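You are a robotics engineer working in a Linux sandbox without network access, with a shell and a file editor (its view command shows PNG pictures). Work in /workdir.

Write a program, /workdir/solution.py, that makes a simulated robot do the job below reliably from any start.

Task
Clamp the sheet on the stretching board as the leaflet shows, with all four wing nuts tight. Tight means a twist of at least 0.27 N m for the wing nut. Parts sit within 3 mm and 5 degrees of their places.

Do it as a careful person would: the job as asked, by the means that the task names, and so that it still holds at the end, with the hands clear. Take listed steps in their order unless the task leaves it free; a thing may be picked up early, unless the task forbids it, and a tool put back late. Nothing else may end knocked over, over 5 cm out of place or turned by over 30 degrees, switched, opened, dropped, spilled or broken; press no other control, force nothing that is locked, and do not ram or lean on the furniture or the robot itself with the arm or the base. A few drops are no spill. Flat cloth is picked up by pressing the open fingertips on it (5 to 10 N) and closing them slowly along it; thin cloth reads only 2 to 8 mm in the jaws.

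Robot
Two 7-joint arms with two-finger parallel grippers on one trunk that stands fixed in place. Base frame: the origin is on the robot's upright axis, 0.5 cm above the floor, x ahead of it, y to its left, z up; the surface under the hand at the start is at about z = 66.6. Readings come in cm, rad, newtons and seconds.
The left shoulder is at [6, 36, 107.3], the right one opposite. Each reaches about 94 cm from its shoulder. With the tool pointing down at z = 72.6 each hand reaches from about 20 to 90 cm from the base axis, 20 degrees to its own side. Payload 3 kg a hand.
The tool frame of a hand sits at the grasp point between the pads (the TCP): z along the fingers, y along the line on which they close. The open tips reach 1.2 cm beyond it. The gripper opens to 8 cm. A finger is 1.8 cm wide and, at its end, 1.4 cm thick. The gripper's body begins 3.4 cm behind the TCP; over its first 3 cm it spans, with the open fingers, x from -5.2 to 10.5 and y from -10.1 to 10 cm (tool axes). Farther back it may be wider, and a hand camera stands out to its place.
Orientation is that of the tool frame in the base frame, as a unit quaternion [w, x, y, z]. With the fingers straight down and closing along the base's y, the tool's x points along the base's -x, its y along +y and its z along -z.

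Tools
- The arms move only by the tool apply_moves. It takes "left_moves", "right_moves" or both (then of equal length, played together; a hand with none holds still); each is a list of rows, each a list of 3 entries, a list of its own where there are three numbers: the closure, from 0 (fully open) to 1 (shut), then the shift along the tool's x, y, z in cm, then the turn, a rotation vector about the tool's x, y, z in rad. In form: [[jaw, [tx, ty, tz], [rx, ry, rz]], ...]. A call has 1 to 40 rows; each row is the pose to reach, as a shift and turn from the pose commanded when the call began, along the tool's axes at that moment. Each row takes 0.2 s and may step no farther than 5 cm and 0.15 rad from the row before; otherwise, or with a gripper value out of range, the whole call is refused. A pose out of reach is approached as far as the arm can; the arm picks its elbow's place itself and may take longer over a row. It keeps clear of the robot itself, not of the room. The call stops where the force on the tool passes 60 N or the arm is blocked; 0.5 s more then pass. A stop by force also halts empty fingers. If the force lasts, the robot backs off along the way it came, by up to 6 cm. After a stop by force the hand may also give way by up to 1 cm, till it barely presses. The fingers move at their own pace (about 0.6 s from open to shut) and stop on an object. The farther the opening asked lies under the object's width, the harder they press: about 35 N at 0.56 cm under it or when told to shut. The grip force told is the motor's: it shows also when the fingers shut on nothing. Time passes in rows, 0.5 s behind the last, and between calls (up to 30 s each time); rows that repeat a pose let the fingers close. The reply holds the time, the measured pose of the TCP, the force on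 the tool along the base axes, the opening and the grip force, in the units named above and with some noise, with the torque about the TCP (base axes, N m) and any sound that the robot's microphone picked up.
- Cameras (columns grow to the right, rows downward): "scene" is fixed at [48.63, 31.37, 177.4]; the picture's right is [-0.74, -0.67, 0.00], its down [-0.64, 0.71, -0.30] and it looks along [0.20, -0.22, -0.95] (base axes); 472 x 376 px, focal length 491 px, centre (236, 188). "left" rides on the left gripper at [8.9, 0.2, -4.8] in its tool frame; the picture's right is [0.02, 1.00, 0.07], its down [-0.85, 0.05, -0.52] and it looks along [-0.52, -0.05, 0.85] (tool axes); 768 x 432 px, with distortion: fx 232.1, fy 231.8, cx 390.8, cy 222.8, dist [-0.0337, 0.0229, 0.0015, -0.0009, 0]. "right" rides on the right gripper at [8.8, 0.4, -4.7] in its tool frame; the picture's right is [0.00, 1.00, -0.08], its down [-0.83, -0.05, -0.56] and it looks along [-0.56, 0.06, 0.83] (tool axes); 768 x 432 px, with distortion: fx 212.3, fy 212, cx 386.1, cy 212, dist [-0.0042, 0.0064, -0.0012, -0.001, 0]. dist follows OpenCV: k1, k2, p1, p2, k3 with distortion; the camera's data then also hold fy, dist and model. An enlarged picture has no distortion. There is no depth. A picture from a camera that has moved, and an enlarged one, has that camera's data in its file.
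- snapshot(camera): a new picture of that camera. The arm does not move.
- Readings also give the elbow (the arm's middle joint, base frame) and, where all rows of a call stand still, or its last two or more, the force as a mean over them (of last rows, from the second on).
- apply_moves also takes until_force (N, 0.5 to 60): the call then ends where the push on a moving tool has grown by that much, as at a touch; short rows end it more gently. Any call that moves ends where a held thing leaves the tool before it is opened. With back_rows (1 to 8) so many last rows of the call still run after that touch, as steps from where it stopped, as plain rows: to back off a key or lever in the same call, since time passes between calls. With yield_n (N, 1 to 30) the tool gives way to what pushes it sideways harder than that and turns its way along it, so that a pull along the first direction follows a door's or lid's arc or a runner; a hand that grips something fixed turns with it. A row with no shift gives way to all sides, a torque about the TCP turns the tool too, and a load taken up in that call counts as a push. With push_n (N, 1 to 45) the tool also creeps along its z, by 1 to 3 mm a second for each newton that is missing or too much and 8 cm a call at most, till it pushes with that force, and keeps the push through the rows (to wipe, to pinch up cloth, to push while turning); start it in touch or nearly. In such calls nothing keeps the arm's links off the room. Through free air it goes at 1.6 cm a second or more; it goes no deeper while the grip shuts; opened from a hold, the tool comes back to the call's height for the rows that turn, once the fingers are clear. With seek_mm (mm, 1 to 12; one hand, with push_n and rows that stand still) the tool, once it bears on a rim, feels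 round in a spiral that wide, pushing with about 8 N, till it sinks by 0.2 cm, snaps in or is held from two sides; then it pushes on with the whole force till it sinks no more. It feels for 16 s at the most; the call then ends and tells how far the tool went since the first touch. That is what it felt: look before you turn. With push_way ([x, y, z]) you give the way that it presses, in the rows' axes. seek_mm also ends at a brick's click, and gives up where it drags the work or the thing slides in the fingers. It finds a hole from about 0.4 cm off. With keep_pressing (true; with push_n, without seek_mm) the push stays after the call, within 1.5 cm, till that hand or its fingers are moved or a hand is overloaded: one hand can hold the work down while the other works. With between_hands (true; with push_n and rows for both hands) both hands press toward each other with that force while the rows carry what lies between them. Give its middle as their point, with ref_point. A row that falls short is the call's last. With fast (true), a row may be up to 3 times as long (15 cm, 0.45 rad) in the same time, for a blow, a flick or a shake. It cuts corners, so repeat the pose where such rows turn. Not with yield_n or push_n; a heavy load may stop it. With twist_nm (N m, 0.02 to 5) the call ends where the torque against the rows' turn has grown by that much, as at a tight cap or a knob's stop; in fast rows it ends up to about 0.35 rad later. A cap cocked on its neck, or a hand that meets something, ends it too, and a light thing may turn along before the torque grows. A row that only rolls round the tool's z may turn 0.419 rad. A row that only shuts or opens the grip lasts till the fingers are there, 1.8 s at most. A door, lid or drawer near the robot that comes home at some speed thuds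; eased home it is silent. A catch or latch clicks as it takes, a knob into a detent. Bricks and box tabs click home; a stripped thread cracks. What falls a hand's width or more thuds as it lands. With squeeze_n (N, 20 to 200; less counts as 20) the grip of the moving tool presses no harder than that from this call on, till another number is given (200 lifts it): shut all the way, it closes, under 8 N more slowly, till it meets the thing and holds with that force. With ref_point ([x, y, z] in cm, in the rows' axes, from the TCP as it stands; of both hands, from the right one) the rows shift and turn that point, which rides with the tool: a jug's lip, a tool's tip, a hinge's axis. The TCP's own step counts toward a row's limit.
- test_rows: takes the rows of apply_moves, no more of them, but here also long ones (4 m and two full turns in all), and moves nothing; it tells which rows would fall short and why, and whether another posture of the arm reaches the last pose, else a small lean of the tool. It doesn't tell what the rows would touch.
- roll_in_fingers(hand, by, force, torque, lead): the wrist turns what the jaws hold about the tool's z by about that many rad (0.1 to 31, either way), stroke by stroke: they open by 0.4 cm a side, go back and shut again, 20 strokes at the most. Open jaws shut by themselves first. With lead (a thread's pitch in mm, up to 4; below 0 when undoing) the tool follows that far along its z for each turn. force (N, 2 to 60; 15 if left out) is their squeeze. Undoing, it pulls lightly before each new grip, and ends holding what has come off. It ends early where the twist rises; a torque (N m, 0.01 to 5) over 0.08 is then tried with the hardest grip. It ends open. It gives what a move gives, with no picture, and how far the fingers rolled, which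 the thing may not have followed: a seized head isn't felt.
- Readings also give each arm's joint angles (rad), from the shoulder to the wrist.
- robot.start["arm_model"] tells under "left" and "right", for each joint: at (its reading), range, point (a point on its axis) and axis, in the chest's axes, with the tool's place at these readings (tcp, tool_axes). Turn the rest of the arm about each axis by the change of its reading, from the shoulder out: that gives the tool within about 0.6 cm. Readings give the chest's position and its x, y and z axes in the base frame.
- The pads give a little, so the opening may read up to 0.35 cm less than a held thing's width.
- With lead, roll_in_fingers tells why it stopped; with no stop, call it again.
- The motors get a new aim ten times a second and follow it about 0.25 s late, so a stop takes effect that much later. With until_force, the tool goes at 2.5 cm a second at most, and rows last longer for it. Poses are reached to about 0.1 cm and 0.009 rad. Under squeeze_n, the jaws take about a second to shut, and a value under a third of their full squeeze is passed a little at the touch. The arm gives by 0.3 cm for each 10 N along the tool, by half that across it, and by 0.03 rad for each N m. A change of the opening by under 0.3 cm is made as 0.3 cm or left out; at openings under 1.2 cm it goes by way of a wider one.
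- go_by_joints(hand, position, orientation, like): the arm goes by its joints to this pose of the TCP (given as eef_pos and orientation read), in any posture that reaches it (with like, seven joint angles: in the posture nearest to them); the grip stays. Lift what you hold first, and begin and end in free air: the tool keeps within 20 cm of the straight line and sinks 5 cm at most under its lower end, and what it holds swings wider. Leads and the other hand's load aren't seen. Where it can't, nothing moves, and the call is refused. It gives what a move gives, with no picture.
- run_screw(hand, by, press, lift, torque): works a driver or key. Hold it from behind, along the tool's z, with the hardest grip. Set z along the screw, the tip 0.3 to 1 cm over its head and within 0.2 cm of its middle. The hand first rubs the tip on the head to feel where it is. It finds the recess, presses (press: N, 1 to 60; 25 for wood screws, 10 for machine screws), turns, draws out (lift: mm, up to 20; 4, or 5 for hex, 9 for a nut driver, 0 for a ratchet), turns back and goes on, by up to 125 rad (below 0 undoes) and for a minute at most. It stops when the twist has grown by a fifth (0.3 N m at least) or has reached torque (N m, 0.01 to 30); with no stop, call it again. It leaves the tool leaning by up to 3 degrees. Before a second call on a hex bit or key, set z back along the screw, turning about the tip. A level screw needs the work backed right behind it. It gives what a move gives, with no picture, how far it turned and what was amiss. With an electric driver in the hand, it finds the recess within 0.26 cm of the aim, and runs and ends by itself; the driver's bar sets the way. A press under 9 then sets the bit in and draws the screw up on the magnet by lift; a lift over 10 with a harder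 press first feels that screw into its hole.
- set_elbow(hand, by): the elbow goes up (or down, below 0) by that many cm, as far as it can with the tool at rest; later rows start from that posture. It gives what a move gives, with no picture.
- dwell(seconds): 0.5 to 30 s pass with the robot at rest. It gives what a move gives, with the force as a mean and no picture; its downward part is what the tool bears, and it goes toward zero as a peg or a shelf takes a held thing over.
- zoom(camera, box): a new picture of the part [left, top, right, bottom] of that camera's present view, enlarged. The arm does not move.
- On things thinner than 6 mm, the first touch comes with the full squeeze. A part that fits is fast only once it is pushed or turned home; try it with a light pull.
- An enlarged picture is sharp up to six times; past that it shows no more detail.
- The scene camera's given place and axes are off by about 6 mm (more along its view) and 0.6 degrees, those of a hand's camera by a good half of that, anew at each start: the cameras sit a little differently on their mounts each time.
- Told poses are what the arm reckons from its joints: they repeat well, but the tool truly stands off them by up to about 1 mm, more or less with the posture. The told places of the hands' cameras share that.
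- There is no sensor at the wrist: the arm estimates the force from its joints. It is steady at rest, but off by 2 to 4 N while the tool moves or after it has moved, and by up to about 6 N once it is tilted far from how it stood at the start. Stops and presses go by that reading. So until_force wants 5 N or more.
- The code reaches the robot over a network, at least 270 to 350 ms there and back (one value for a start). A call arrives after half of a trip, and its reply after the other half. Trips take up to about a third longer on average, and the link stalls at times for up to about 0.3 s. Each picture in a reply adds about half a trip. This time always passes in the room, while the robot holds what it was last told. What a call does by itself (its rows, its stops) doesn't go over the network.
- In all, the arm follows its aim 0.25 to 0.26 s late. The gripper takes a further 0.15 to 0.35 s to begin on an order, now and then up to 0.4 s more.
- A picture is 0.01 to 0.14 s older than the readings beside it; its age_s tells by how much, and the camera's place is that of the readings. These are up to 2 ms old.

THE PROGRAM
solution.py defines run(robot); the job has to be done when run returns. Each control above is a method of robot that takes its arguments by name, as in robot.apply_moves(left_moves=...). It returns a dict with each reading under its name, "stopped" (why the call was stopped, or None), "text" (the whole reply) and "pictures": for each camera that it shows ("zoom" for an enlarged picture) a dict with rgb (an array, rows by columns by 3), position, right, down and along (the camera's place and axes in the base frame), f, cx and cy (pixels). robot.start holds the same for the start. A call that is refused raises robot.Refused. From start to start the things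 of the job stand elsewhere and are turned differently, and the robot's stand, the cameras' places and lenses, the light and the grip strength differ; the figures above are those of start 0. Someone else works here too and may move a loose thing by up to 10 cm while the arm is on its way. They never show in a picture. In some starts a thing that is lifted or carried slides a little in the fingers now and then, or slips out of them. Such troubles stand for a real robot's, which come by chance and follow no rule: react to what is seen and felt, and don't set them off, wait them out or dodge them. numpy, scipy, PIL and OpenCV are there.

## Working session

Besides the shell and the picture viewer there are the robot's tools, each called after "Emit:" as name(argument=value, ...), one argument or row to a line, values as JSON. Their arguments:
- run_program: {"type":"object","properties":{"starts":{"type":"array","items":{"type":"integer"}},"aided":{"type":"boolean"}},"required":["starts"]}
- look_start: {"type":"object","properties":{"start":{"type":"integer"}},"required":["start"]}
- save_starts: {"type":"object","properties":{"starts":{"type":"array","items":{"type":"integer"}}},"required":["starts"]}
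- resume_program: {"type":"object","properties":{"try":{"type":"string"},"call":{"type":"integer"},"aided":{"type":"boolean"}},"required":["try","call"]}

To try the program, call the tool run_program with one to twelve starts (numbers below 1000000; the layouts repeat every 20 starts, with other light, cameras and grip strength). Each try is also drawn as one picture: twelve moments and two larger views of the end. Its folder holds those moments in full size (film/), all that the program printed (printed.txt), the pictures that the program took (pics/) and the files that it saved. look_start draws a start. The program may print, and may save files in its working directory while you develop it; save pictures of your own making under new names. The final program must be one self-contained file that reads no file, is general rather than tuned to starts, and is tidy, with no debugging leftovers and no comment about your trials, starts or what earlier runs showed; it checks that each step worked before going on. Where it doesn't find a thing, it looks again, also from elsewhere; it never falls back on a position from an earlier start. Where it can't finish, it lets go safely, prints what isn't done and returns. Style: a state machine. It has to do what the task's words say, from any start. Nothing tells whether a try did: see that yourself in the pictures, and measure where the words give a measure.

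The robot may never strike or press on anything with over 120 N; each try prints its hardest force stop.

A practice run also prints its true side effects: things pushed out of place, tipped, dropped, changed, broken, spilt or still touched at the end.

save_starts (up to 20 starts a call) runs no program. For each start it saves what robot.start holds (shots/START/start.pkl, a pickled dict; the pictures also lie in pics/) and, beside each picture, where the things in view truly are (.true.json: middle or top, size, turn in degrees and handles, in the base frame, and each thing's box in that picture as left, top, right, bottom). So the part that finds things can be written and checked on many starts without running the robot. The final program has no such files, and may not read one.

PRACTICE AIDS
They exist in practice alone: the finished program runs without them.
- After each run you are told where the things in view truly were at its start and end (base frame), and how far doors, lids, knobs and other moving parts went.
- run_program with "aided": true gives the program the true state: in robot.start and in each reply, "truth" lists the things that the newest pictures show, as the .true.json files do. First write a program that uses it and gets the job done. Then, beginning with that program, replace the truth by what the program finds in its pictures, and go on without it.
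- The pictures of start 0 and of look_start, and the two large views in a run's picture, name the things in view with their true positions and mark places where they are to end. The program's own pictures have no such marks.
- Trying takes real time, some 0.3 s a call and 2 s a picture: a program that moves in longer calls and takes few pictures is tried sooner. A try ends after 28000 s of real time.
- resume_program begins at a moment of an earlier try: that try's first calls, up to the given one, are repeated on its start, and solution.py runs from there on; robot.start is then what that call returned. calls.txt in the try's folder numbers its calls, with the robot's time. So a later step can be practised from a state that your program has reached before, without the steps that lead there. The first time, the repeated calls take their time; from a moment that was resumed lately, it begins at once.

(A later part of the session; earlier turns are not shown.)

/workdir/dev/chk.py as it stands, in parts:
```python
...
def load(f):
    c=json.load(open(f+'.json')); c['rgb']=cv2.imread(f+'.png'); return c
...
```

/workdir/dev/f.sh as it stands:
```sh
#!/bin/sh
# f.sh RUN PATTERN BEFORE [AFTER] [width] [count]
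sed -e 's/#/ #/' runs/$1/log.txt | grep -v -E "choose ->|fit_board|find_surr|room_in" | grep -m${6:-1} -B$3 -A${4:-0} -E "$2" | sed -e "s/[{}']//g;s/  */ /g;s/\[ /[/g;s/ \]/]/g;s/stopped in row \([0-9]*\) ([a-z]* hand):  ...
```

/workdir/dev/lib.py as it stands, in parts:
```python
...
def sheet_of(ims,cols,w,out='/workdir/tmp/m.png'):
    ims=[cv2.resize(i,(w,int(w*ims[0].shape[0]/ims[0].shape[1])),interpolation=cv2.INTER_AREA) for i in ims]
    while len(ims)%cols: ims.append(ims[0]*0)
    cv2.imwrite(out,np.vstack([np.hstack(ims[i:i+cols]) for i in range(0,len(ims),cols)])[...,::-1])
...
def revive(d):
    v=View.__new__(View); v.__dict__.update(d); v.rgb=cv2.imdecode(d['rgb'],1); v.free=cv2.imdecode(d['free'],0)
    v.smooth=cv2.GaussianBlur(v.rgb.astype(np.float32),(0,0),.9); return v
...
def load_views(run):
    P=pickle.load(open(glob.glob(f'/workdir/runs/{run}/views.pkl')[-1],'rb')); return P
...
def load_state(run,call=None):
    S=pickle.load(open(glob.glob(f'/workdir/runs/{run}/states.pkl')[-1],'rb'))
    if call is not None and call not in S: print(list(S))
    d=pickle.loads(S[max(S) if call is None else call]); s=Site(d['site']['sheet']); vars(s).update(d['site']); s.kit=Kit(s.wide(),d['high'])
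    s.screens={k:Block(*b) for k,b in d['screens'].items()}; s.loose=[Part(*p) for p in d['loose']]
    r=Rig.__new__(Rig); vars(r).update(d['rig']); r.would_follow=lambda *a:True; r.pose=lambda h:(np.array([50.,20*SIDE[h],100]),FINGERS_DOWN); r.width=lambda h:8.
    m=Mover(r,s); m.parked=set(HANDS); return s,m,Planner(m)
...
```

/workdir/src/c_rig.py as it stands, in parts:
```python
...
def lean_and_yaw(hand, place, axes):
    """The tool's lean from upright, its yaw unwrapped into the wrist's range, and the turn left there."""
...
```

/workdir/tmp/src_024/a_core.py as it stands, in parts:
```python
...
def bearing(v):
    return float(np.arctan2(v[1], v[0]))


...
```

Emit:
run_program(
  starts=[161,163,167,168,169,172,174,178,165,170,173,175],
  aided=true,
)

```text
start 161: the program ran to its end; ended at 1648 s after 797 calls; force stops 0; side effects: none; picture: runs/026_start161/film.png
truly, at the start (base frame, cm): stretching board middle [45.5, 16.4, 71.2], turned -172.0 degrees; short clamp bar middle [43.5, 43.4, 70.4], turned -152.0 degrees; long clamp bar middle [47.3, 38.6, 70.4], turned -163.0 degrees; short clamp bar middle [49.3, -10.3, 70.4], turned 154.0 degrees; long clamp bar middle [49.7, -3.1, 70.4], turned 167.0 degrees; wing nut middle [31.1, 51.0, 69.8], turned -71.0 degrees; wing nut middle [34.0, 53.8, 69.8], turned 70.0 degrees; wing nut middle [40.7, -22.8, 69.8], turned -142.0 degrees; wing nut middle [57.7, 2.3, 69.8], turned -23.0 degrees; wing nut tray middle [50.0, -9.1, 69.7], turned -100.0 degrees; stretcher leaflet middle [72.9, 19.6, 81.1], turned -82.0 degrees; clamp bar tray middle [44.2, 42.9, 69.7], turned -65.0 degrees
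truly, at the end (base frame, cm): stretching board middle [46.1, 16.5, 71.2], turned -172.0 degrees; short clamp bar middle [58.0, 18.1, 71.6], turned 98.0 degrees; long clamp bar middle [45.0, 25.0, 71.6], turned -172.0 degrees; short clamp bar middle [34.2, 14.9, 71.6], turned -82.0 degrees; long clamp bar middle [47.3, 8.0, 71.7], turned 8.0 degrees; wing nut middle [31.1, 51.0, 69.8], turned -71.0 degrees; wing nut middle [46.2, 16.6, 71.8], turned -120.0 degrees; wing nut middle [40.7, -22.8, 69.8], turned -142.0 degrees; wing nut middle [59.2, 9.6, 73.2], turned 60.0 degrees; sample pan tin middle [55.5, -48.0, 68.5], turned -47.0 degrees; clamp bar tray middle [44.2, 42.9, 69.7], turned -65.0 degrees; teal mailer left inner wall middle [60.1, -62.6, 66.5], turned to -0.0 degrees (shut 90.0, open 0.0); teal mailer left wall top middle [60.6, -65.5, 66.5], turned to -0.0 degrees (shut 90.0, open 0.0); teal mailer left front ear middle [53.9, -70.4, 66.5], turned to -0.0 degrees (shut 90.0, open 0.0); teal mailer left outer wall middle [61.0, -68.4, 66.5], turned to -0.0 degrees (shut 90.0, open 0.0); teal mailer left back ear middle [68.3, -68.3, 66.5], turned to 0.0 degrees (shut 90.0, open 0.0)
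truly, parts that move: teal mailer left inner wall turns from 90 (shut) to 0 (open) degrees: -0 at the start, -0 to -0 on the way, -0 at the end; teal mailer left wall top turns from 90 (shut) to 0 (open) degrees: -0 at the start, -0 to -0 on the way, -0 at the end; teal mailer left outer wall turns from 90 (shut) to 0 (open) degrees: -0 at the start, -0 to -0 on the way, -0 at the end; teal mailer left back ear turns from 90 (shut) to 0 (open) degrees: 0 at the start, 0 to 0 on the way, 0 at the end; teal mailer left front ear turns from 90 (shut) to 0 (open) degrees: -0 at the start, -0 to -0 on the way, -0 at the end
fetch_bar: stopped in row 4 (left hand): the held thing left the tool; the commanded pose is now the measured one
check_bar: the bar isn't on its studs
plan_nut: a finger came down on something
start_nut: the other hand finds no place to hold the board
start_nut: the other hand finds no place to hold the board
start_nut: the other hand finds no place to hold the board
start_nut: the other hand finds no place to hold the board
start_nut: the other hand finds no place to hold the board
start_nut: the other hand finds no place to hold the board
Not done: 0 bars are not in place and 3 wing nuts are not tight.

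start 163: the program ran to its end; ended at 2057 s after 844 calls; force stops 0; side effects: none; picture: runs/026_start163/film.png
truly, at the start (base frame, cm): stretching board middle [51.9, -0.2, 67.3], turned -99.0 degrees; short clamp bar middle [54.1, 28.6, 66.5], turned -169.0 degrees; long clamp bar middle [52.3, 24.4, 66.5], turned 11.0 degrees; short clamp bar middle [40.0, -27.0, 66.5], turned 153.0 degrees; long clamp bar middle [44.7, -22.2, 66.5], turned 141.0 degrees; wing nut middle [39.5, 13.6, 66.0], turned 166.0 degrees; wing nut middle [71.0, 37.6, 66.0], turned -111.0 degrees; wing nut middle [41.6, -41.6, 66.0], turned -91.0 degrees; wing nut middle [31.8, -33.1, 66.0], turned 59.0 degrees; clamp bar tray middle [53.1, 28.5, 65.9], turned -89.0 degrees; wing nut tray middle [42.4, -25.3, 65.9], turned -114.0 degrees; stretcher leaflet middle [77.9, -1.6, 76.7], turned -100.0 degrees
truly, at the end (base frame, cm): stretching board middle [52.1, -0.1, 67.3], turned -99.0 degrees; short clamp bar middle [53.8, 11.2, 67.7], turned 171.0 degrees; long clamp bar middle [60.1, -1.3, 67.7], turned -99.0 degrees; short clamp bar middle [50.3, -11.3, 67.7], turned 171.0 degrees; long clamp bar middle [44.0, 1.2, 67.8], turned -99.0 degrees; wing nut middle [61.8, 9.9, 69.2], turned -64.0 degrees; wing nut middle [45.8, 12.4, 69.2], turned -42.0 degrees; wing nut middle [58.3, -12.6, 69.2], turned 143.0 degrees; wing nut middle [31.2, -42.6, 66.0], turned 101.0 degrees; clamp bar tray middle [53.1, 28.5, 65.9], turned -89.0 degrees; wing nut tray middle [42.4, -25.3, 65.9], turned -114.0 degrees; sample pan tin middle [36.3, -69.3, 66.0], turned -17.0 degrees
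truly, parts that move: teal mailer left inner wall turns from 90 (shut) to 0 (open) degrees: -0 at the start, -0 to -0 on the way, -0 at the end; teal mailer left wall top turns from 90 (shut) to 0 (open) degrees: -0 at the start, -0 to -0 on the way, -0 at the end; teal mailer left outer wall turns from 90 (shut) to 0 (open) degrees: -0 at the start, -0 to -0 on the way, -0 at the end; teal mailer left back ear turns from 90 (shut) to 0 (open) degrees: 0 at the start, 0 to 0 on the way, 0 at the end
plan_nut: the nut part is no longer where it was seen
plan_nut: the right hand fell short by 1.2 cm
plan_nut: the right hand fell short by 1.1 cm
plan_nut: the right hand fell short by 0.9 cm
plan_nut: the right hand fell short by 1.0 cm
plan_nut: the right hand fell short by 2.2 cm
plan_nut: the right hand fell short by 1.2 cm
plan_nut: the right hand fell short by 1.2 cm
plan_nut: the right hand fell short by 1.1 cm
Not done: 0 bars are not in place and 1 wing nuts are not tight.

start 167: the program ran to its end; ended at 1711 s after 739 calls; force stops 0; side effects: none; picture: runs/026_start167/film.png
truly, at the start (base frame, cm): stretching board middle [50.7, 5.9, 66.4], turned 83.0 degrees; short clamp bar middle [47.2, 31.6, 65.7], turned -177.0 degrees; long clamp bar middle [48.2, 25.7, 65.7], turned 4.0 degrees; short clamp bar middle [43.1, -27.8, 65.7], turned -167.0 degrees; long clamp bar middle [44.0, -21.8, 65.7], turned -173.0 degrees; wing nut middle [61.2, 31.1, 65.7], turned 81.0 degrees; wing nut middle [46.3, 37.4, 65.7], turned -169.0 degrees; wing nut middle [56.6, -28.1, 65.7], turned -26.0 degrees; wing nut middle [49.3, -38.9, 65.2], turned 26.0 degrees; clamp bar tray middle [49.3, 31.8, 65.1], turned -90.0 degrees; stretcher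 leaflet middle [78.0, 4.7, 76.1], turned -105.0 degrees; wing nut tray middle [44.2, -26.1, 65.1], turned -83.0 degrees
truly, at the end (base frame, cm): stretching board middle [51.0, 6.1, 66.4], turned 81.0 degrees; short clamp bar middle [52.9, 17.8, 66.8], turned 171.0 degrees; long clamp bar middle [42.7, 7.4, 66.8], turned -99.0 degrees; short clamp bar middle [49.1, -5.6, 66.8], turned 171.0 degrees; long clamp bar middle [59.4, 4.6, 66.8], turned -99.0 degrees; wing nut middle [57.4, -6.9, 68.3], turned -148.0 degrees; wing nut middle [61.2, 16.4, 68.3], turned 48.0 degrees; wing nut middle [44.7, 19.1, 68.3], turned 44.0 degrees; wing nut middle [40.8, -4.1, 68.2], turned -156.0 degrees; clamp bar tray middle [49.2, 31.8, 65.1], turned -90.0 degrees; wing nut tray middle [44.3, -26.1, 65.1], turned -83.0 degrees; sample pan tin middle [48.3, -69.6, 66.4], turned -18.0 degrees; teal mailer left inner wall middle [48.8, -77.7, 65.7], turned to -0.0 degrees (shut 90.0, open 0.0); teal mailer left wall top middle [48.5, -80.7, 65.7], turned to -0.0 degrees (shut 90.0, open 0.0)
truly, parts that move: teal mailer left inner wall turns from 90 (shut) to 0 (open) degrees: -0 at the start, -0 to -0 on the way, -0 at the end; teal mailer left wall top turns from 90 (shut) to 0 (open) degrees: -0 at the start, -0 to -0 on the way, -0 at the end
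seat_bar: stopped in row 7 (right hand): the held thing left the tool; the commanded pose is now the measured one
check_bar: the bar isn't on its studs
choose: no loose wing nut is in sight
Done: all four bars are in place and all four wing nuts are tight.

start 168: the program ran to its end; ended at 2170 s after 989 calls; force stops 0; side effects: none; picture: runs/026_start168/film.png
truly, at the start (base frame, cm): stretching board middle [60.2, -2.1, 87.7], turned -89.0 degrees; short clamp bar middle [55.3, 30.9, 86.7], turned -3.0 degrees; long clamp bar middle [58.4, 23.1, 86.7], turned -176.0 degrees; short clamp bar middle [63.9, -34.2, 86.7], turned -177.0 degrees; long clamp bar middle [65.1, -24.5, 86.7], turned -174.0 degrees; wing nut middle [50.6, 44.4, 85.9], turned -7.0 degrees; wing nut middle [45.6, 45.7, 85.9], turned 90.0 degrees; wing nut middle [68.9, -45.8, 85.9], turned 2.0 degrees; wing nut middle [58.6, -41.0, 86.5], turned -156.0 degrees; wing nut tray middle [65.4, -32.0, 85.8], turned -78.0 degrees; clamp bar tray middle [56.4, 30.3, 85.8], turned -81.0 degrees; stretcher leaflet middle [92.4, 8.5, 100.4], turned -83.0 degrees
truly, at the end (base frame, cm): stretching board middle [60.2, -2.2, 87.7], turned -89.0 degrees; short clamp bar middle [60.1, 11.3, 88.2], turned 1.0 degrees; long clamp bar middle [50.7, -2.2, 88.3], turned 91.0 degrees; short clamp bar middle [60.3, -15.7, 88.2], turned -179.0 degrees; long clamp bar middle [69.9, -2.0, 88.2], turned -89.0 degrees; wing nut middle [50.5, 46.2, 86.2], turned -11.0 degrees; wing nut middle [69.6, 11.3, 90.3], turned -52.0 degrees; wing nut middle [50.5, 11.1, 90.3], turned -62.0 degrees; wing nut middle [69.9, -15.5, 90.3], turned 93.0 degrees; clamp bar tray middle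 [56.4, 30.3, 85.8], turned -81.0 degrees; wing nut tray middle [65.5, -32.0, 85.8], turned -78.0 degrees
fetch_bar: a finger came down on something
choose: no loose wing nut is in sight
choose: no loose wing nut is in sight
choose: no loose wing nut is in sight
choose: no loose wing nut is in sight
choose: no loose wing nut is in sight
choose: no loose wing nut is in sight
choose: no loose wing nut is in sight
choose: no loose wing nut is in sight
Not done: 0 bars are not in place and 1 wing nuts are not tight.

start 169: the program ran to its end; ended at 1670 s after 688 calls; force stops 0; side effects: none; picture: runs/026_start169/film.png
truly, at the start (base frame, cm): stretching board middle [56.1, 1.1, 76.6], turned -100.0 degrees; short clamp bar middle [46.7, 35.9, 75.6], turned 1.0 degrees; long clamp bar middle [48.4, 30.0, 75.6], turned 7.0 degrees; short clamp bar middle [58.7, -28.3, 75.6], turned -179.0 degrees; long clamp bar middle [61.2, -23.1, 75.6], turned -179.0 degrees; wing nut middle [52.4, 46.3, 75.5], turned 63.0 degrees; wing nut middle [63.5, 24.5, 74.9], turned 168.0 degrees; wing nut middle [60.8, -45.0, 74.9], turned -127.0 degrees; wing nut middle [53.3, -41.3, 75.0], turned -134.0 degrees; wing nut tray middle [61.2, -29.3, 74.8], turned -89.0 degrees; clamp bar tray middle [48.3, 36.1, 74.8], turned -74.0 degrees
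truly, at the end (base frame, cm): stretching board middle [56.2, 1.2, 76.6], turned -100.0 degrees; short clamp bar middle [58.5, 14.2, 77.0], turned -10.0 degrees; long clamp bar middle [46.9, 2.8, 77.0], turned -100.0 degrees; short clamp bar middle [53.8, -11.8, 77.0], turned 170.0 degrees; long clamp bar middle [65.5, -0.5, 77.0], turned -100.0 degrees; wing nut middle [49.4, 15.8, 78.8], turned -54.0 degrees; wing nut middle [67.7, 12.5, 78.8], turned -35.0 degrees; wing nut middle [44.7, -10.0, 78.8], turned 126.0 degrees; wing nut middle [63.1, -13.3, 78.8], turned -67.0 degrees; clamp bar tray middle [48.5, 36.2, 74.8], turned -74.0 degrees; wing nut tray middle [61.2, -29.3, 74.8], turned -89.0 degrees
plan_nut: the nut part is no longer where it was seen
Done: all four bars are in place and all four wing nuts are tight.

start 172: the program ran to its end; ended at 26 s after 23 calls; force stops 0; side effects: none; picture: runs/026_start172/film.png
truly, at the start (base frame, cm): stretching board middle [45.7, 6.4, 86.0], turned 87.0 degrees; short clamp bar middle [51.8, 38.8, 84.9], turned -176.0 degrees; long clamp bar middle [51.9, 31.1, 84.9], turned 9.0 degrees; short clamp bar middle [43.7, -25.4, 84.9], turned 163.0 degrees; long clamp bar middle [44.7, -15.0, 84.9], turned -1.0 degrees; wing nut middle [52.8, 44.8, 84.8], turned 93.0 degrees; wing nut middle [66.2, 45.8, 84.8], turned -101.0 degrees; wing nut middle [57.9, -31.5, 84.8], turned 89.0 degrees; wing nut middle [41.1, -45.3, 84.1], turned -57.0 degrees; clamp bar tray middle [52.7, 37.4, 84.1], turned -85.0 degrees; wing nut tray middle [45.1, -23.3, 84.1], turned -93.0 degrees; stretcher leaflet middle [81.7, 0.7, 98.5], turned -98.0 degrees
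truly, at the end (base frame, cm): stretching board middle [45.7, 6.4, 86.0], turned 87.0 degrees; short clamp bar middle [51.8, 38.8, 84.9], turned -176.0 degrees; long clamp bar middle [51.9, 31.1, 84.9], turned 9.0 degrees; short clamp bar middle [43.7, -25.4, 84.9], turned 163.0 degrees; long clamp bar middle [44.7, -15.0, 84.9], turned -1.0 degrees; wing nut middle [52.8, 44.8, 84.8], turned 93.0 degrees; wing nut middle [66.2, 45.8, 84.8], turned -101.0 degrees; wing nut middle [57.9, -31.5, 84.8], turned 89.0 degrees; wing nut middle [41.1, -45.3, 84.1], turned -57.0 degrees; clamp bar tray middle [52.7, 37.4, 84.1], turned -85.0 degrees; wing nut tray middle [45.1, -23.3, 84.1], turned -93.0 degrees
Not done: the stretching board wasn't found.

start 174: the program ran to its end; ended at 1759 s after 742 calls; force stops 0; side effects: none; picture: runs/026_start174/film.png
truly, at the start (base frame, cm): stretching board middle [49.1, -1.5, 83.9], turned -94.0 degrees; short clamp bar middle [38.8, 36.6, 82.9], turned -148.0 degrees; long clamp bar middle [45.1, 26.9, 82.9], turned -168.0 degrees; short clamp bar middle [48.8, -31.7, 82.9], turned -179.0 degrees; long clamp bar middle [52.4, -25.9, 82.9], turned 175.0 degrees; wing nut middle [56.1, 40.8, 82.8], turned -76.0 degrees; wing nut middle [52.3, 20.7, 82.1], turned 8.0 degrees; wing nut middle [31.3, -6.9, 82.1], turned 72.0 degrees; wing nut middle [34.6, -42.1, 82.1], turned -106.0 degrees; wing nut tray middle [50.2, -30.9, 82.1], turned -100.0 degrees; clamp bar tray middle [43.7, 33.3, 82.1], turned -87.0 degrees; stretcher leaflet middle [80.2, -0.4, 96.2], turned -80.0 degrees
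truly, at the end (base frame, cm): stretching board middle [49.2, -1.7, 83.9], turned -94.0 degrees; short clamp bar middle [50.2, 11.2, 84.4], turned 176.0 degrees; long clamp bar middle [40.1, -0.9, 84.4], turned -94.0 degrees; short clamp bar middle [48.2, -14.5, 84.4], turned 176.0 degrees; long clamp bar middle [58.4, -2.4, 84.4], turned -94.0 degrees; wing nut middle [41.0, 11.9, 86.2], turned -77.0 degrees; wing nut middle [59.3, 10.4, 86.2], turned -66.0 degrees; wing nut middle [57.3, -15.2, 86.2], turned -94.0 degrees; wing nut middle [39.1, -13.7, 86.2], turned -83.0 degrees; clamp bar tray middle [43.7, 33.3, 82.1], turned -87.0 degrees; wing nut tray middle [50.2, -30.9, 82.1], turned -100.0 degrees; sample pan tin middle [65.4, -72.8, 83.7], turned -28.0 degrees
plan_nut: the nut part is no longer where it was seen
put_down: stopped in row 16 (right hand): the held thing left the tool; the commanded pose is now the measured one
Done: all four bars are in place and all four wing nuts are tight.

start 178: the program ran to its end; ended at 1674 s after 718 calls; force stops 0; side effects: none; picture: runs/026_start178/film.png
truly, at the start (base frame, cm): stretching board middle [53.7, -7.0, 80.5], turned 79.0 degrees; short clamp bar middle [54.8, 22.7, 79.5], turned -11.0 degrees; long clamp bar middle [50.1, 16.3, 79.5], turned -11.0 degrees; short clamp bar middle [56.9, -37.1, 79.5], turned 3.0 degrees; long clamp bar middle [58.1, -30.9, 79.5], turned -177.0 degrees; wing nut middle [49.8, 38.3, 78.7], turned 40.0 degrees; wing nut middle [57.4, 38.2, 78.7], turned -68.0 degrees; wing nut middle [69.6, -42.3, 79.4], turned -84.0 degrees; wing nut middle [63.8, -40.4, 79.4], turned 177.0 degrees; clamp bar tray middle [52.9, 22.9, 78.7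], turned -101.0 degrees; wing nut tray middle [55.9, -36.1, 78.7], turned -86.0 degrees; stretcher leaflet middle [83.7, -1.7, 92.7], turned -89.0 degrees
truly, at the end (base frame, cm): stretching board middle [53.8, -7.0, 80.5], turned 77.0 degrees; short clamp bar middle [56.6, 5.4, 81.0], turned -13.0 degrees; long clamp bar middle [44.9, -4.9, 81.0], turned -103.0 degrees; short clamp bar middle [50.8, -19.5, 81.0], turned -13.0 degrees; long clamp bar middle [62.7, -9.2, 81.0], turned -103.0 degrees; wing nut middle [47.8, 7.5, 82.8], turned 166.0 degrees; wing nut middle [42.0, -17.4, 82.8], turned 154.0 degrees; wing nut middle [59.7, -21.6, 82.8], turned -39.0 degrees; wing nut middle [65.6, 3.3, 82.8], turned 150.0 degrees; clamp bar tray middle [52.9, 22.9, 78.7], turned -101.0 degrees; wing nut tray middle [55.9, -36.1, 78.7], turned -86.0 degrees; sample pan tin middle [59.8, -84.2, 83.0], turned -55.0 degrees
plan_nut: stopped in row 27 (left hand): the arm was blocked (forearm on something outside); the commanded pose is now the measured one
survey: stopped in row 13 (left hand): the arm was blocked (forearm on something outside); the commanded pose is now the measured one
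survey: stopped in row 11 (left hand): the arm was blocked (forearm on something outside); the commanded pose is now the measured one
survey: stopped in row 3 (left hand): the arm was blocked (forearm on something outside); the commanded pose is now the measured one
survey: stopped in row 13 (left hand): the arm was blocked (forearm on something outside); the commanded pose is now the measured one
survey: stopped in row 5 (left hand): the arm was blocked (forearm on something outside); the commanded pose is now the measured one
Done: all four bars are in place and all four wing nuts are tight.

start 165: the program ran to its end; ended at 2138 s after 939 calls; force stops 0; side effects: none; picture: runs/026_start165/film.png
truly, at the start (base frame, cm): stretching board middle [79.5, 3.6, 81.2], turned -125.0 degrees; short clamp bar middle [96.3, 30.3, 80.3], turned -29.0 degrees; long clamp bar middle [90.9, 24.2, 80.3], turned 141.0 degrees; short clamp bar middle [61.3, -20.8, 80.3], turned -31.0 degrees; long clamp bar middle [65.7, -15.0, 80.3], turned 134.0 degrees; wing nut middle [92.5, 16.8, 79.7], turned 63.0 degrees; wing nut middle [96.3, 36.1, 80.2], turned -111.0 degrees; wing nut middle [72.6, -14.9, 79.6], turned -43.0 degrees; wing nut middle [65.1, -29.3, 80.2], turned -174.0 degrees; wing nut tray middle [60.3, -19.7, 79.5], turned -131.0 degrees
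truly, at the end (base frame, cm): stretching board middle [77.9, 4.9, 81.2], turned -125.0 degrees; short clamp bar middle [85.6, 15.6, 81.6], turned -35.0 degrees; long clamp bar middle [85.6, -0.5, 81.6], turned -125.0 degrees; short clamp bar middle [70.3, -5.8, 81.6], turned -35.0 degrees; long clamp bar middle [70.3, 10.4, 81.7], turned 55.0 degrees; wing nut middle [94.5, 14.6, 79.5], turned -9.0 degrees; wing nut middle [93.1, 10.2, 83.4], turned -159.0 degrees; wing nut middle [78.0, -11.1, 83.4], turned -25.0 degrees; wing nut middle [77.9, 21.0, 83.4], turned 7.0 degrees; wing nut tray middle [60.3, -19.7, 79.5], turned -131.0 degrees; sample pan tin middle [34.1, -62.0, 75.0], turned -53.0 degrees
check_bar: the bar isn't on its studs
plan_nut: the jaws missed the part
drag_nut: there is no way to get at a wing nut
drag_nut: there is no way to get at a wing nut
drag_nut: there is no way to get at a wing nut
drag_nut: there is no way to get at a wing nut
drag_nut: there is no way to get at a wing nut
drag_nut: there is no way to get at a wing nut
drag_nut: there is no way to get at a wing nut
Not done: 0 bars are not in place and 1 wing nuts are not tight.

start 170: the program ran to its end; ended at 1773 s after 828 calls; force stops 0; side effects: none; picture: runs/026_start170/film.png
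truly, at the start (base frame, cm): stretching board middle [58.8, 18.8, 76.2], turned -13.0 degrees; short clamp bar middle [60.7, 49.8, 75.3], turned 179.0 degrees; long clamp bar middle [56.8, 40.8, 75.3], turned -171.0 degrees; short clamp bar middle [61.8, -7.3, 75.3], turned 169.0 degrees; long clamp bar middle [64.1, -1.5, 75.3], turned 173.0 degrees; wing nut middle [67.4, 38.6, 74.9], turned 115.0 degrees; wing nut middle [46.9, 52.8, 75.2], turned 84.0 degrees; wing nut middle [61.9, -11.8, 75.2], turned -10.0 degrees; wing nut middle [72.9, -19.5, 74.6], turned 125.0 degrees; wing nut tray middle [63.4, -6.6, 74.5], turned -88.0 degrees; clamp bar tray middle [57.6, 47.5, 74.5], turned -80.0 degrees
truly, at the end (base frame, cm): stretching board middle [58.8, 18.8, 76.2], turned -14.0 degrees; short clamp bar middle [46.8, 21.7, 76.6], turned 76.0 degrees; long clamp bar middle [60.9, 27.4, 76.6], turned 166.0 degrees; short clamp bar middle [70.8, 15.9, 76.6], turned 76.0 degrees; long clamp bar middle [56.8, 10.2, 76.7], turned -14.0 degrees; wing nut middle [68.7, 7.3, 78.4], turned 94.0 degrees; wing nut middle [59.0, 19.3, 77.0], turned -91.0 degrees; wing nut middle [58.6, 18.1, 76.5], turned 58.0 degrees; wing nut middle [56.6, 18.1, 76.8], turned -110.0 degrees; clamp bar tray middle [57.6, 47.6, 74.5], turned -79.0 degrees; teal mailer left inner wall middle [78.1, -61.2, 74.3], turned to -0.0 degrees (shut 90.0, open 0.0); teal mailer left front ear middle [71.5, -69.4, 74.3], turned to -0.0 degrees (shut 90.0, open 0.0); sample pan tin middle [83.8, -47.9, 75.0], turned -50.0 degrees; teal mailer left wall top middle [78.5, -64.3, 74.3], turned to -0.0 degrees (shut 90.0, open 0.0)
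truly, parts that move: teal mailer left inner wall turns from 90 (shut) to 0 (open) degrees: -0 at the start, -0 to -0 on the way, -0 at the end; teal mailer left front ear turns from 90 (shut) to 0 (open) degrees: -0 at the start, -0 to -0 on the way, -0 at the end; teal mailer left wall top turns from 90 (shut) to 0 (open) degrees: -0 at the start, -0 to -0 on the way, -0 at the end; teal mailer left back ear turns from 90 (shut) to 0 (open) degrees: 0 at the start, 0 to 0 on the way, 0 at the end; teal mailer left outer wall turns from 90 (shut) to 0 (open) degrees: -0 at the start, -0 to -0 on the way, -0 at the end; teal mailer left lid wing turns from 90 (shut) to 0 (open) degrees: 0 at the start, 0 to 0 on the way, 0 at the end
start_nut: the other hand finds no place to hold the board
start_nut: the other hand finds no place to hold the board
plan_nut: the wing nut has gone from the board
plan_nut: the wing nut has gone from the board
plan_nut: the wing nut has gone from the board
plan_nut: the wing nut has gone from the board
plan_nut: the wing nut has gone from the board
plan_nut: the wing nut has gone from the board
plan_nut: the wing nut has gone from the board
Not done: 0 bars are not in place and 3 wing nuts are not tight.

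start 173: the program ran to its end; ended at 1671 s after 709 calls; force stops 0; side effects: none; picture: runs/026_start173/film.png
truly, at the start (base frame, cm): stretching board middle [41.9, 19.7, 93.4], turned 106.0 degrees; short clamp bar middle [37.5, 49.0, 92.3], turned 176.0 degrees; long clamp bar middle [36.5, 41.4, 92.3], turned -173.0 degrees; short clamp bar middle [49.6, -15.3, 92.3], turned -160.0 degrees; long clamp bar middle [48.3, -9.5, 92.3], turned -159.0 degrees; wing nut middle [29.3, 55.1, 92.2], turned -63.0 degrees; wing nut middle [44.1, 52.7, 92.2], turned -132.0 degrees; wing nut middle [50.5, -30.2, 91.5], turned 26.0 degrees; wing nut middle [50.0, -1.6, 91.5], turned -113.0 degrees; stretcher leaflet middle [78.9, 18.6, 105.8], turned -80.0 degrees; wing nut tray middle [50.9, -15.8, 91.5], turned -71.0 degrees; clamp bar tray middle [37.5, 49.0, 91.5], turned -84.0 degrees
truly, at the end (base frame, cm): stretching board middle [42.1, 19.8, 93.4], turned 105.0 degrees; short clamp bar middle [38.7, 32.4, 93.9], turned -165.0 degrees; long clamp bar middle [51.1, 22.3, 93.9], turned 105.0 degrees; short clamp bar middle [45.5, 7.2, 93.9], turned -165.0 degrees; long clamp bar middle [33.1, 17.4, 93.9], turned -75.0 degrees; wing nut middle [47.6, 34.8, 95.9], turned 56.0 degrees; wing nut middle [36.6, 4.9, 95.9], turned -105.0 degrees; wing nut middle [29.8, 29.9, 95.9], turned -137.0 degrees; wing nut middle [54.5, 9.8, 95.9], turned 67.0 degrees; clamp bar tray middle [37.5, 49.0, 91.5], turned -83.0 degrees; wing nut tray middle [50.9, -15.8, 91.5], turned -71.0 degrees; sample pan tin middle [70.1, -59.4, 85.8], turned 6.0 degrees
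truly, parts that move: teal mailer left inner wall turns from 90 (shut) to 0 (open) degrees: -0 at the start, -0 to -0 on the way, -0 at the end
plan_nut: a finger came down on something
Done: all four bars are in place and all four wing nuts are tight.

start 175: the program ran to its end; ended at 1579 s after 678 calls; force stops 0; side effects: none; picture: runs/026_start175/film.png
truly, at the start (base frame, cm): stretching board middle [60.0, 7.6, 70.7], turned 14.0 degrees; short clamp bar middle [61.3, 35.5, 69.9], turned 165.0 degrees; long clamp bar middle [61.2, 29.4, 69.9], turned 174.0 degrees; short clamp bar middle [59.3, -19.1, 69.9], turned -180.0 degrees; long clamp bar middle [60.9, -15.2, 69.9], turned 179.0 degrees; wing nut middle [62.6, 47.9, 69.4], turned 172.0 degrees; wing nut middle [54.0, 46.5, 69.4], turned -55.0 degrees; wing nut middle [63.2, -36.0, 69.4], turned 69.0 degrees; wing nut middle [64.9, -28.2, 69.9], turned -1.0 degrees; clamp bar tray middle [61.5, 33.6, 69.3], turned -86.0 degrees; wing nut tray middle [58.5, -20.9, 69.3], turned -100.0 degrees; stretcher leaflet middle [88.2, 6.8, 80.5], turned -90.0 degrees
truly, at the end (base frame, cm): stretching board middle [60.0, 7.7, 70.7], turned 12.0 degrees; short clamp bar middle [71.6, 10.2, 71.1], turned 102.0 degrees; long clamp bar middle [58.3, 16.0, 71.1], turned -168.0 degrees; short clamp bar middle [48.5, 5.3, 71.1], turned -78.0 degrees; long clamp bar middle [61.7, -0.5, 71.1], turned -168.0 degrees; wing nut middle [69.8, 18.4, 72.7], turned -41.0 degrees; wing nut middle [46.7, 13.5, 72.7], turned 40.0 degrees; wing nut middle [50.2, -2.9, 72.7], turned -42.0 degrees; wing nut middle [73.2, 1.9, 72.7], turned 41.0 degrees; clamp bar tray middle [61.5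, 33.6, 69.3], turned -86.0 degrees; sample pan tin middle [56.0, -63.1, 68.0], turned -19.0 degrees; wing nut tray middle [58.5, -20.9, 69.3], turned -100.0 degrees; teal mailer left inner wall middle [54.3, -76.1, 66.1], turned to -0.0 degrees (shut 90.0, open 0.0)
truly, parts that move: teal mailer left inner wall turns from 90 (shut) to 0 (open) degrees: -0 at the start, -0 to -0 on the way, -0 at the end
Done: all four bars are in place and all four wing nuts are tight.
```

```bash
cd /workdir && sh dev/f.sh 026_start161 "no place to hold" 20 0 230 1 | awk '!/test/ || NR%5==0'; sh dev/f.sh 026_start170 "no place to hold" 19 0 230 1 | awk '!/test/ || NR%5==0'; sh dev/f.sh 026_start163 "fell short" 7 0 220 1; sh dev/f.sh 026_start168 "no loose" 12 0 200 1;  sh dev/f.sh 026_start178 "blocked" 6 0 220 1; sh dev/f.sh 026_start165 "jaws missed" 9 0 200 1
```

```text
1068.6 #460 l uf 7 [46.5, 16.04, 72.6] yaw -0.28 F [-0.2, -1.5, -2.6] Mz 0.05 w 4.7 
1068.6 #460 touch take -0.02
1070.8 #461 l squeeze_n: 200 [46.49, 16.03, 72.61] yaw -0.28 F [-0.2, -1.5, -2.7] Mz 0.05 w 3.27 
1072.5 #462 plan_nut -> start_nut 
1076.4 #464 test [row 7, 8, 9, 10, 11 (row 7: the arm would meet the other arm; short by 8.2 cm and 0.087 rad; another posture of the arm reaches the last pose)]
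1076.4 #469 test [row 6, 7, 8, 9, 10, 11 (row 6: the arm would meet the other arm; short by 4.6 cm and 0.017 rad; another posture of the arm reaches the last pose)]
1076.4 #474 test [row 6, 7, 8, 9, 10, 11 (row 6: the arm would meet the other arm; short by 6.2 cm and 0.087 rad; another posture of the arm reaches the last pose)]
1076.4 #479 test [row 8, 9, 10, 11, 12 (row 8: the arm would meet the other arm; short by 4.9 cm and 0.192 rad; no clear posture reaches the last pose from here; it doe]
1076.4 #479 !! hold_spot the other hand finds no place to hold the board

 997.5 #437 touch take 0.01
 999.5 #438 l squeeze_n: 200 [59.61, 18.67, 77.67] yaw 0.05 F [-1.1, -2.3, -0.4] Mz 0.09 w 3.37 
1000.9 #439 plan_nut -> start_nut 
1004.4 #442 test [row 7, 8, 9, 10 (row 7: the arm would meet the other arm; short by 6.4 cm and 0.07 rad; another posture of the arm reaches the last pose)]
1004.4 #447 test [row 6, 7, 8, 9, 10, 11 (row 6: the arm would meet the other arm; short by 3.0 cm and 0.035 rad; another posture of the arm reaches the last pose)]
1004.4 #452 test [row 6, 7, 8, 9, 10 (row 6: the arm would meet the other arm; short by 8.9 cm and 0.14 rad; no clear posture reaches the last pose from here; it does w]
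1004.4 #456 !! hold_spot the other hand finds no place to hold the board

1412.8 #581 straighten -> None [-0.108, -0.068, 0.045, 2.585, 0.0, 0.625, -0.063] [12.09, 36.29, 139.4]
1422.2 #585 measure_nut -> nut[30.3 -42.71 66.09] x[-0.17 0.93 -0.31] z[0.98 0.18 0.] TRUE [31.2, -42.6, 66.0] y101.0 t90
1422.2 #586 nut_grasp -> grasp right [31.23 -42.54 66.74] yaw -2.96 pitch -0.36 open 4.5 cost 0.74 
1433.6 #589 fit in take shift [0.1 0.01 -0.07] turn [0.02 0.01 0.01] sup [0.99] TRUE [31.2, -42.6, 66.0] y101.0 t90
1435.3 #590 TEXT right : row 1 (row 1: joint 1, 3, 7 at its end (1 is at the shoulder); short by 0.9 cm and 0.017 rad)
1436.6 #591 TEXT right : row 2 (row 2: joint 1, 3, 7 at its end (1 is at the shoulder); short by 0.9 cm and 0.017 rad)
1437.7 #592 TEXT right : row 1 (row 1: joint 1, 3, 7 at its end (1 is at the shoulder); short by 0.4 cm and 0.017 rad)
1437.7 #592 !! plan_nut the right hand fell short by 1.2 cm

1519.6 #666 l twist_nm: 0.75 [50.47, 11.09, 90.52] yaw -2.38 F [-1.9, -0.2, 0.7] Mz 0.0 w 1.4 
1524.8 #668 l squeeze_n: 200 [50.49, 11.14, 90.51] yaw 0.76 F [2.1, 0.9, -1.8] Mz -0.02 w 1.4 
1528.3 #669 l twist_nm: 0.75 [50.45, 11.1, 90.47] yaw -2.38 F [-2.1, 0.5, -0.8] Mz -0.06 w 1.4 
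1533.7 #671 l squeeze_n: 200 [50.49, 11.16, 90.5] yaw 0.76 F [-2.4, 1.1, -0.9] Mz 0.02 w 1.4 
1537.0 #672 l twist_nm: 0.75 [50.47, 11.17, 90.5] yaw -1.39 F [3.5, 0.3, -1.2] Mz 0.11 w 1.36 stopped in row 10 (left hand): the torque grew by the amount asked
1540.4 #674 held_twist -> 0.55 open Mz 0.03 other [-3.8, -1.8, 20.1]
1541.8 #675 turn_nut -> check_nut 
1550.5 #676 straighten -> None [0.162, -0.353, -0.311, 2.32, -0.12, 1.166, -0.084] [2.91, -39.1, 139.7]
1563.9 #684 measure_nut -> nut[50.42 11.15 89.18] x[-0.47 0.88 0.01] z[0.03 0.01 1.] TRUE [50.5, 11.1, 90.3] y-62.0 t0
1563.9 #684 check_nut -> choose 
1579.6 #692 measure_nut -> None TRUE [50.5, 46.2, 86.2] y-11.0 t0
1579.6 #692 plan_nut -> choose 
1579.6 #692 !! choose no loose wing nut is in sight

1352.0 #582 l squeeze_n: 25 [57.33, 38.2, 79.45] yaw 0.38 F [-1.3, -1.2, -2.8] Mz -0.14 w 3.51 
1353.4 #583 plan_nut -> put_down 
1353.4 #584 put_down -> ([53.73 -7.56 81.79], yaw -1.57 pitch 0.80) 
1368.9 #588 l uf 6.0 [53.73, -7.56, 81.79] yaw -1.57 F [-1.1, -1.8, 2.6] Mz 0.02 w 3.51 
1368.9 #588 touch put_down 0.10
1371.7 #590 put_down -> choose 
1378.8 #591 l [50.41, 29.89, 104.83] yaw -0.14 F [-1.8, -0.7, -1.3] Mz -0.07 w 4.81 stopped in row 27 (left hand): the arm was blocked (forearm on something outside

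 785.3 #343 l uf 10 [64.97, 25.4, 83.7] yaw 0.95 F [1.9, 2.1, 0.3] Mz 0.12 w 0.0 STOP20
 785.3 #343 touch press_bar 0.81
 786.3 #344 press_bar -> choose 
 794.1 #348 measure_nut -> nut[91.69 17.21 79.67] x[0.43 0.83 0.35] z[0.87 -0.48 0.09] TRUE [92.5, 16.8, 79.7] y63.0 t85
 794.1 #349 nut_grasp -> grasp left [91.23 16.01 80.41] yaw -2.83 pitch 0.60 open 3.6 cost 4.70 
 803.3 #351 fit in take shift [-0.03 -0.01 -0.04] turn [0. -0. 0.] sup [0.92] TRUE [92.5, 16.8, 79.7] y63.0 t85
 808.8 #353 l uf 7 [91.22, 16.03, 80.45] yaw -2.82 F [-0.6, 2.1, 6.3] Mz 0.28 w 3.67 
 808.8 #353 touch take 0.29
 811.2 #354 l squeeze_n: 25 [91.25, 16.05, 80.45] yaw -2.82 F [-2.4, 1.7, 5.6] Mz 0.11 w 0.0 
 811.2 #354 !! plan_nut the jaws missed the part
```

```bash
cd /workdir && cat > dev/arm.py <<'E'
exec(open('/workdir/dev/lib.py').read())
run,a,b=sys.argv[1],int(sys.argv[2]),int(sys.argv[3])
s,m,pl=load_state(run); print({k:(np.round(v.middle),round(bearing(v.axes[:,0]),2)) for k,v in s.screens.items()})
for c,h,p,ax,q,e,rows,clk in pickle.load(open(f'/workdir/runs/{run}/arm.pkl','rb')):
    if a<=c<=b and len(rows)>3: print(c,h[0],np.round(p),'y%.2f p%.2f'%(lean_and_yaw(h,p,ax)[1],np.arcsin(ax[2,0])),np.round(q,1),np.round(e),len(rows))
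E
python3 dev/arm.py 026_start178 578 612;  python3 dev/arm.py 026_start163 580 612
```

```text
{'leaflet': (array([85.,  0., 91.]), 0.02), 'wall 1': (array([ 58.,  63., 127.]), 1.99)}
578 l [57. 38. 83.] y0.38 p-0.26 [ 0.6  0.4 -0.5  2.5  0.5  0.1  0. ] [ 23.  29. 134.] 10
581 l [57. 38. 79.] y0.38 p-0.27 [ 0.4  0.5 -0.3  2.4  0.5  0.  -0. ] [ 27.  30. 132.] 16
585 l [54. -3. 86.] y-1.56 p0.80 [ 1.2  0.9 -0.5  1.4 -0.2  1.5 -0.7] [ 21.  10. 121.] 40
588 l [54. -8. 82.] y-1.57 p0.80 [ 1.2  1.1 -0.4  1.1 -0.1  1.6 -0.7] [ 22.   8. 114.] 9
591 l [ 50.  30. 105.] y-0.14 p0.01 [ 1.  -0.4 -0.8  2.4 -0.4  1.1  0.3] [  8.  45. 139.] 28
592 l [ 47.  26. 105.] y0.03 p0.30 [ 1.1 -0.3 -0.8  2.3 -0.1  1.3  0.4] [ 10.  42. 139.] 9
594 l [ 57.  22. 106.] y0.03 p0.30 [ 1.1  0.2 -0.9  1.9  0.2  1.4  0.1] [ 17.  29. 137.] 9
596 l [ 47.   6. 105.] y0.03 p0.30 [ 1.2  0.1 -0.7  2.   0.2  1.3  0.5] [ 14.  30. 138.] 11
598 l [ 58.  -0. 105.] y0.03 p0.30 [ 1.1  0.5 -0.7  1.5  0.5  1.6  0.4] [ 20.  19. 132.] 9
600 l [ 51.  31. 105.] y-0.01 p0.03 [ 1.  -0.4 -0.8  2.4 -0.3  1.1  0.4] [  7.  45. 139.] 13
601 l [ 49.  35. 106.] y0.03 p0.30 [ 1.  -0.2 -0.9  2.2 -0.1  1.4  0.2] [ 10.  42. 139.] 8
603 l [ 60.  31. 105.] y0.02 p0.30 [ 0.9  0.3 -0.9  1.9  0.2  1.4 -0. ] [ 19.  29. 137.] 9
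605 l [ 50.  15. 105.] y0.02 p0.30 [ 1.2  0.  -0.8  2.1  0.1  1.3  0.4] [ 14.  33. 139.] 11
607 l [ 60.   9. 105.] y0.03 p0.31 [ 1.1  0.5 -0.8  1.6  0.4  1.5  0.2] [ 21.  22. 133.] 9
609 l [ 51.  31. 105.] y-0.01 p0.02 [ 1.  -0.4 -0.9  2.4 -0.3  1.1  0.4] [  8.  46. 138.] 11
610 l [ 49.  30. 105.] y-0.01 p0.09 [ 1.  -0.4 -0.8  2.4 -0.3  1.1  0.4] [  7.  45. 139.] 8
611 l [ 51.  28. 106.] y0.03 p0.30 [ 1.1 -0.1 -0.9  2.2 -0.   1.3  0.3] [ 12.  38. 139.] 7
{'leaflet': (array([79., -2., 77.]), -0.18), 'wall 1': (array([ 71.,  58., 115.]), 1.34)}
581 l [50. 39. 92.] y0.00 p-0.00 [-0.1 -0.1  0.   2.6  0.   0.6 -0.1] [ 12.  36. 139.] 20
582 r [ 36. -39.  74.] y-0.26 p-0.05 [-1.9 -0.7  2.2  2.8  1.8  0.5 -1.1] [ 20. -14. 128.] 18
584 r [ 33. -48.  74.] y-0.26 p-0.06 [-2.1 -0.8  2.1  2.8  1.9  0.7 -1.4] [ 25. -16. 125.] 8
587 r [ 32. -44.  74.] y2.66 p-0.22 [-2.1 -0.7  2.3  2.8  1.2  0.5 -3.6] [ 23. -19. 129.] 28
588 r [ 31. -42.  71.] y3.32 p-0.37 [-2.9 -0.5  2.8  2.8  0.3  0.2 -3.6] [ 27. -32. 132.] 10
594 r [ 31. -42.  76.] y3.32 p-0.37 [-2.6 -0.3  2.5  2.9  0.1  0.4 -3.5] [ 21. -33. 136.] 5
595 r [ 35. -32.  93.] y0.30 p0.26 [-2.3  0.5  2.4  2.8 -0.3  1.   0. ] [  3. -47. 138.] 37
596 r [ 36. -29.  93.] y-0.36 p0.29 [-2.3  0.5  2.4  2.8 -0.2  0.9  0.7] [  5. -47. 138.] 9
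598 r [ 47. -29.  93.] y-0.36 p0.29 [-2.1  0.1  2.2  2.5  0.1  1.   0.4] [ 13. -37. 139.] 9
600 r [ 43. -11.  93.] y-0.36 p0.29 [-1.7 -0.   2.3  2.4  0.3  0.9  0.7] [ 13. -31. 139.] 11
602 r [54. -8. 93.] y-0.36 p0.29 [-2.  -0.4  2.4  2.   0.5  1.1  0.5] [ 19. -22. 134.] 9
604 r [ 50. -44.  92.] y0.00 p-0.00 [-2.2  0.1  2.   2.6 -0.2  0.6 -0. ] [ 12. -41. 139.] 14
606 l [49. 42. 93.] y-0.04 p0.36 [-0.1  0.1  0.   2.3 -0.1  1.1 -0.1] [ 16.  37. 138.] 9
608 l [59. 38. 93.] y-0.04 p0.36 [-0.1  0.3  0.1  2.  -0.   1.2 -0. ] [ 24.  37. 135.] 9
610 l [49. 22. 94.] y-0.04 p0.36 [0.1 0.1 0.2 2.3 0.1 1.1 0.2] [ 17.  33. 138.] 11
612 l [58. 16. 94.] y-0.04 p0.36 [0.1 0.4 0.2 1.9 0.  1.2 0.3] [ 25.  31. 133.] 9
```

```bash
cd /workdir && cat > tmp/t5.py <<'E'
exec(open('dev/lib.py').read())
P=load_views('026_start178')
F=sorted(glob.glob('runs/026_start178/film/*')); print(F[-3:])
ims=[cv2.imread(F[-1])[...,::-1],cv2.imread(F[-2])[...,::-1]]+[revive(p['view']).rgb for p in P if p['call'] in (3,602)]
sheet_of(ims,2,640)
E
python3 tmp/t5.py; grep find_surr runs/026_start178/log.txt | cut -c1-250 | head -3
```

```text
['runs/026_start178/film/09_1130s.png', 'runs/026_start178/film/10_1389s.png', 'runs/026_start178/film/11_1674s.png']
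   0.0 #3    find_surroundings -> (([54.46 28.19 -0.19], [ 56.55 -35.97   0.08]), {'leaflet': 'B[85.28 -1.03 90.21]', 'wall 1': 'B[ 58.32  63.1  127.38]'}) 
 108.6 #52    find_surroundings -> (([53.83 27.52 -0.2 ], [ 56.13 -36.17   0.07]), {'leaflet': 'B[84.49 -1.67 90.67]'}) 
 811.3 #362    find_surroundings -> (([52.91 22.85 -0.2 ], [ 56.11 -36.18   0.07]), {'leaflet': 'B[84.54 -1.6  90.65]'}) 
```

View /workdir/tmp/m.png

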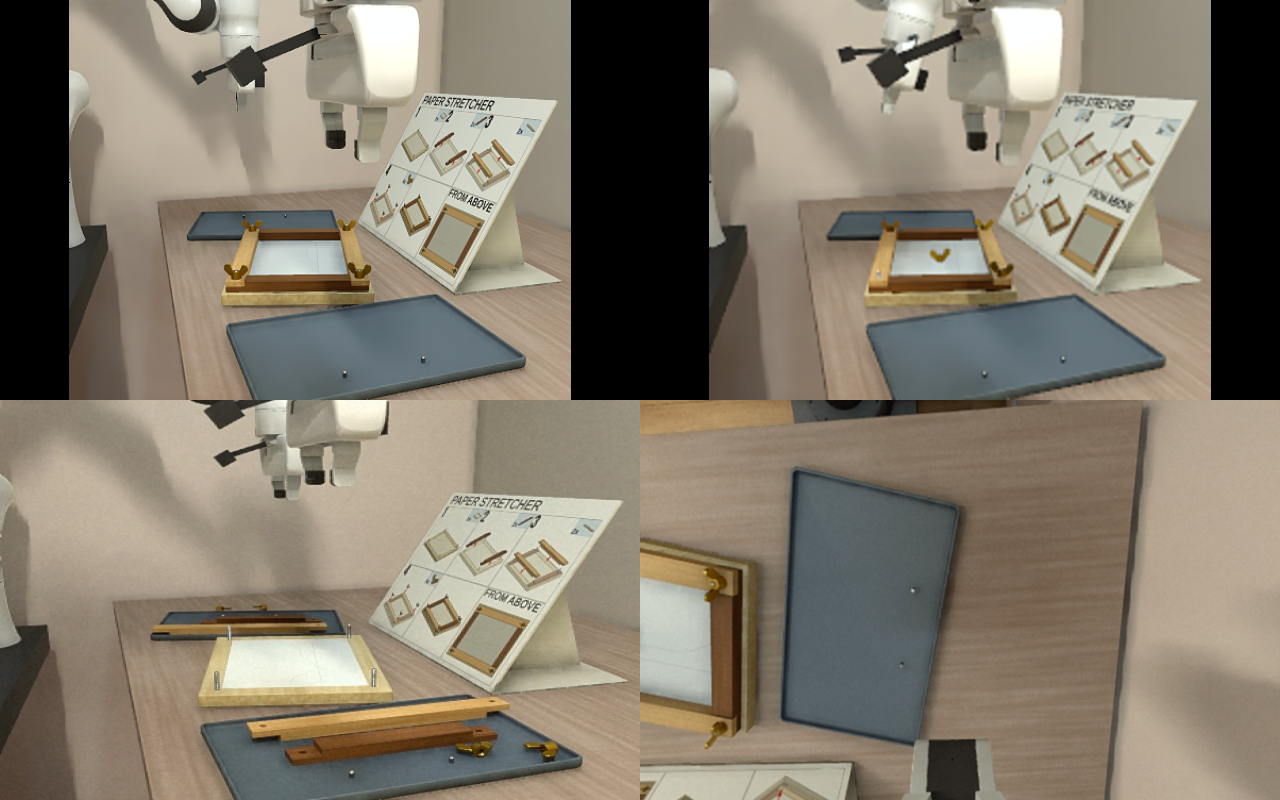

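```bash
cd /workdir && cat > tmp/t6.py <<'E'
exec(open('dev/lib.py').read())
st=pickle.load(open('shots/0/start.pkl','rb')); M=st['arm_model']
print(str(M['left'])[:1500]); print([k for k in st if 'chest' in k]); print([j['range'] for j in M['right']['joints']])
E
python3 tmp/t6.py
```

```text
{'at': [0.30753, -0.00681, 0.1042, 2.43596, 0.00122, 0.71227, 0.40998], 'range': [[-2.86234, 2.86234], [-1.72788, 1.72788], [-2.86234, 2.86234], [0.10472, 3.03687], [-2.86234, 2.86234], [-0.57596, 3.12414], [-3.64774, 2.07694]], 'point': [[6.0, 36.0, 0.0], [6.0, 36.0, 0.0], [5.8, 36.07, 31.6], [13.36, 32.76, 31.66], [42.09, 20.24, 7.99], [42.09, 20.24, 7.99], [50.16, 16.72, -2.71]], 'axis': [[0.0, 0.0, -1.0], [0.3026, 0.9531, 0.0], [0.0065, -0.0021, -1.0], [0.4001, 0.9165, 0.0007], [-0.5993, 0.2611, 0.7568], [0.3993, 0.9168, -0.0001], [-0.0001, 0.0001, 1.0]], 'slides': [False, False, False, False, False, False, False], 'tcp': [50.16, 16.72, -12.71], 'tool_axes': [[-1.0, 0.0008, -0.0001], [0.0008, 1.0, -0.0001], [0.0001, -0.0001, -1.0]]}
['chest position', 'chest axes']Traceback (most recent call last):
  File "/workdir/tmp/t6.py", line 3, in <module>
    print(str(M['left'])[:1500]); print([k for k in st if 'chest' in k]); print([j['range'] for j in M['right']['joints']])
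                                                                                                     ~~~~~~~~~~^^^^^^^^^^
KeyError: 'joints'
```

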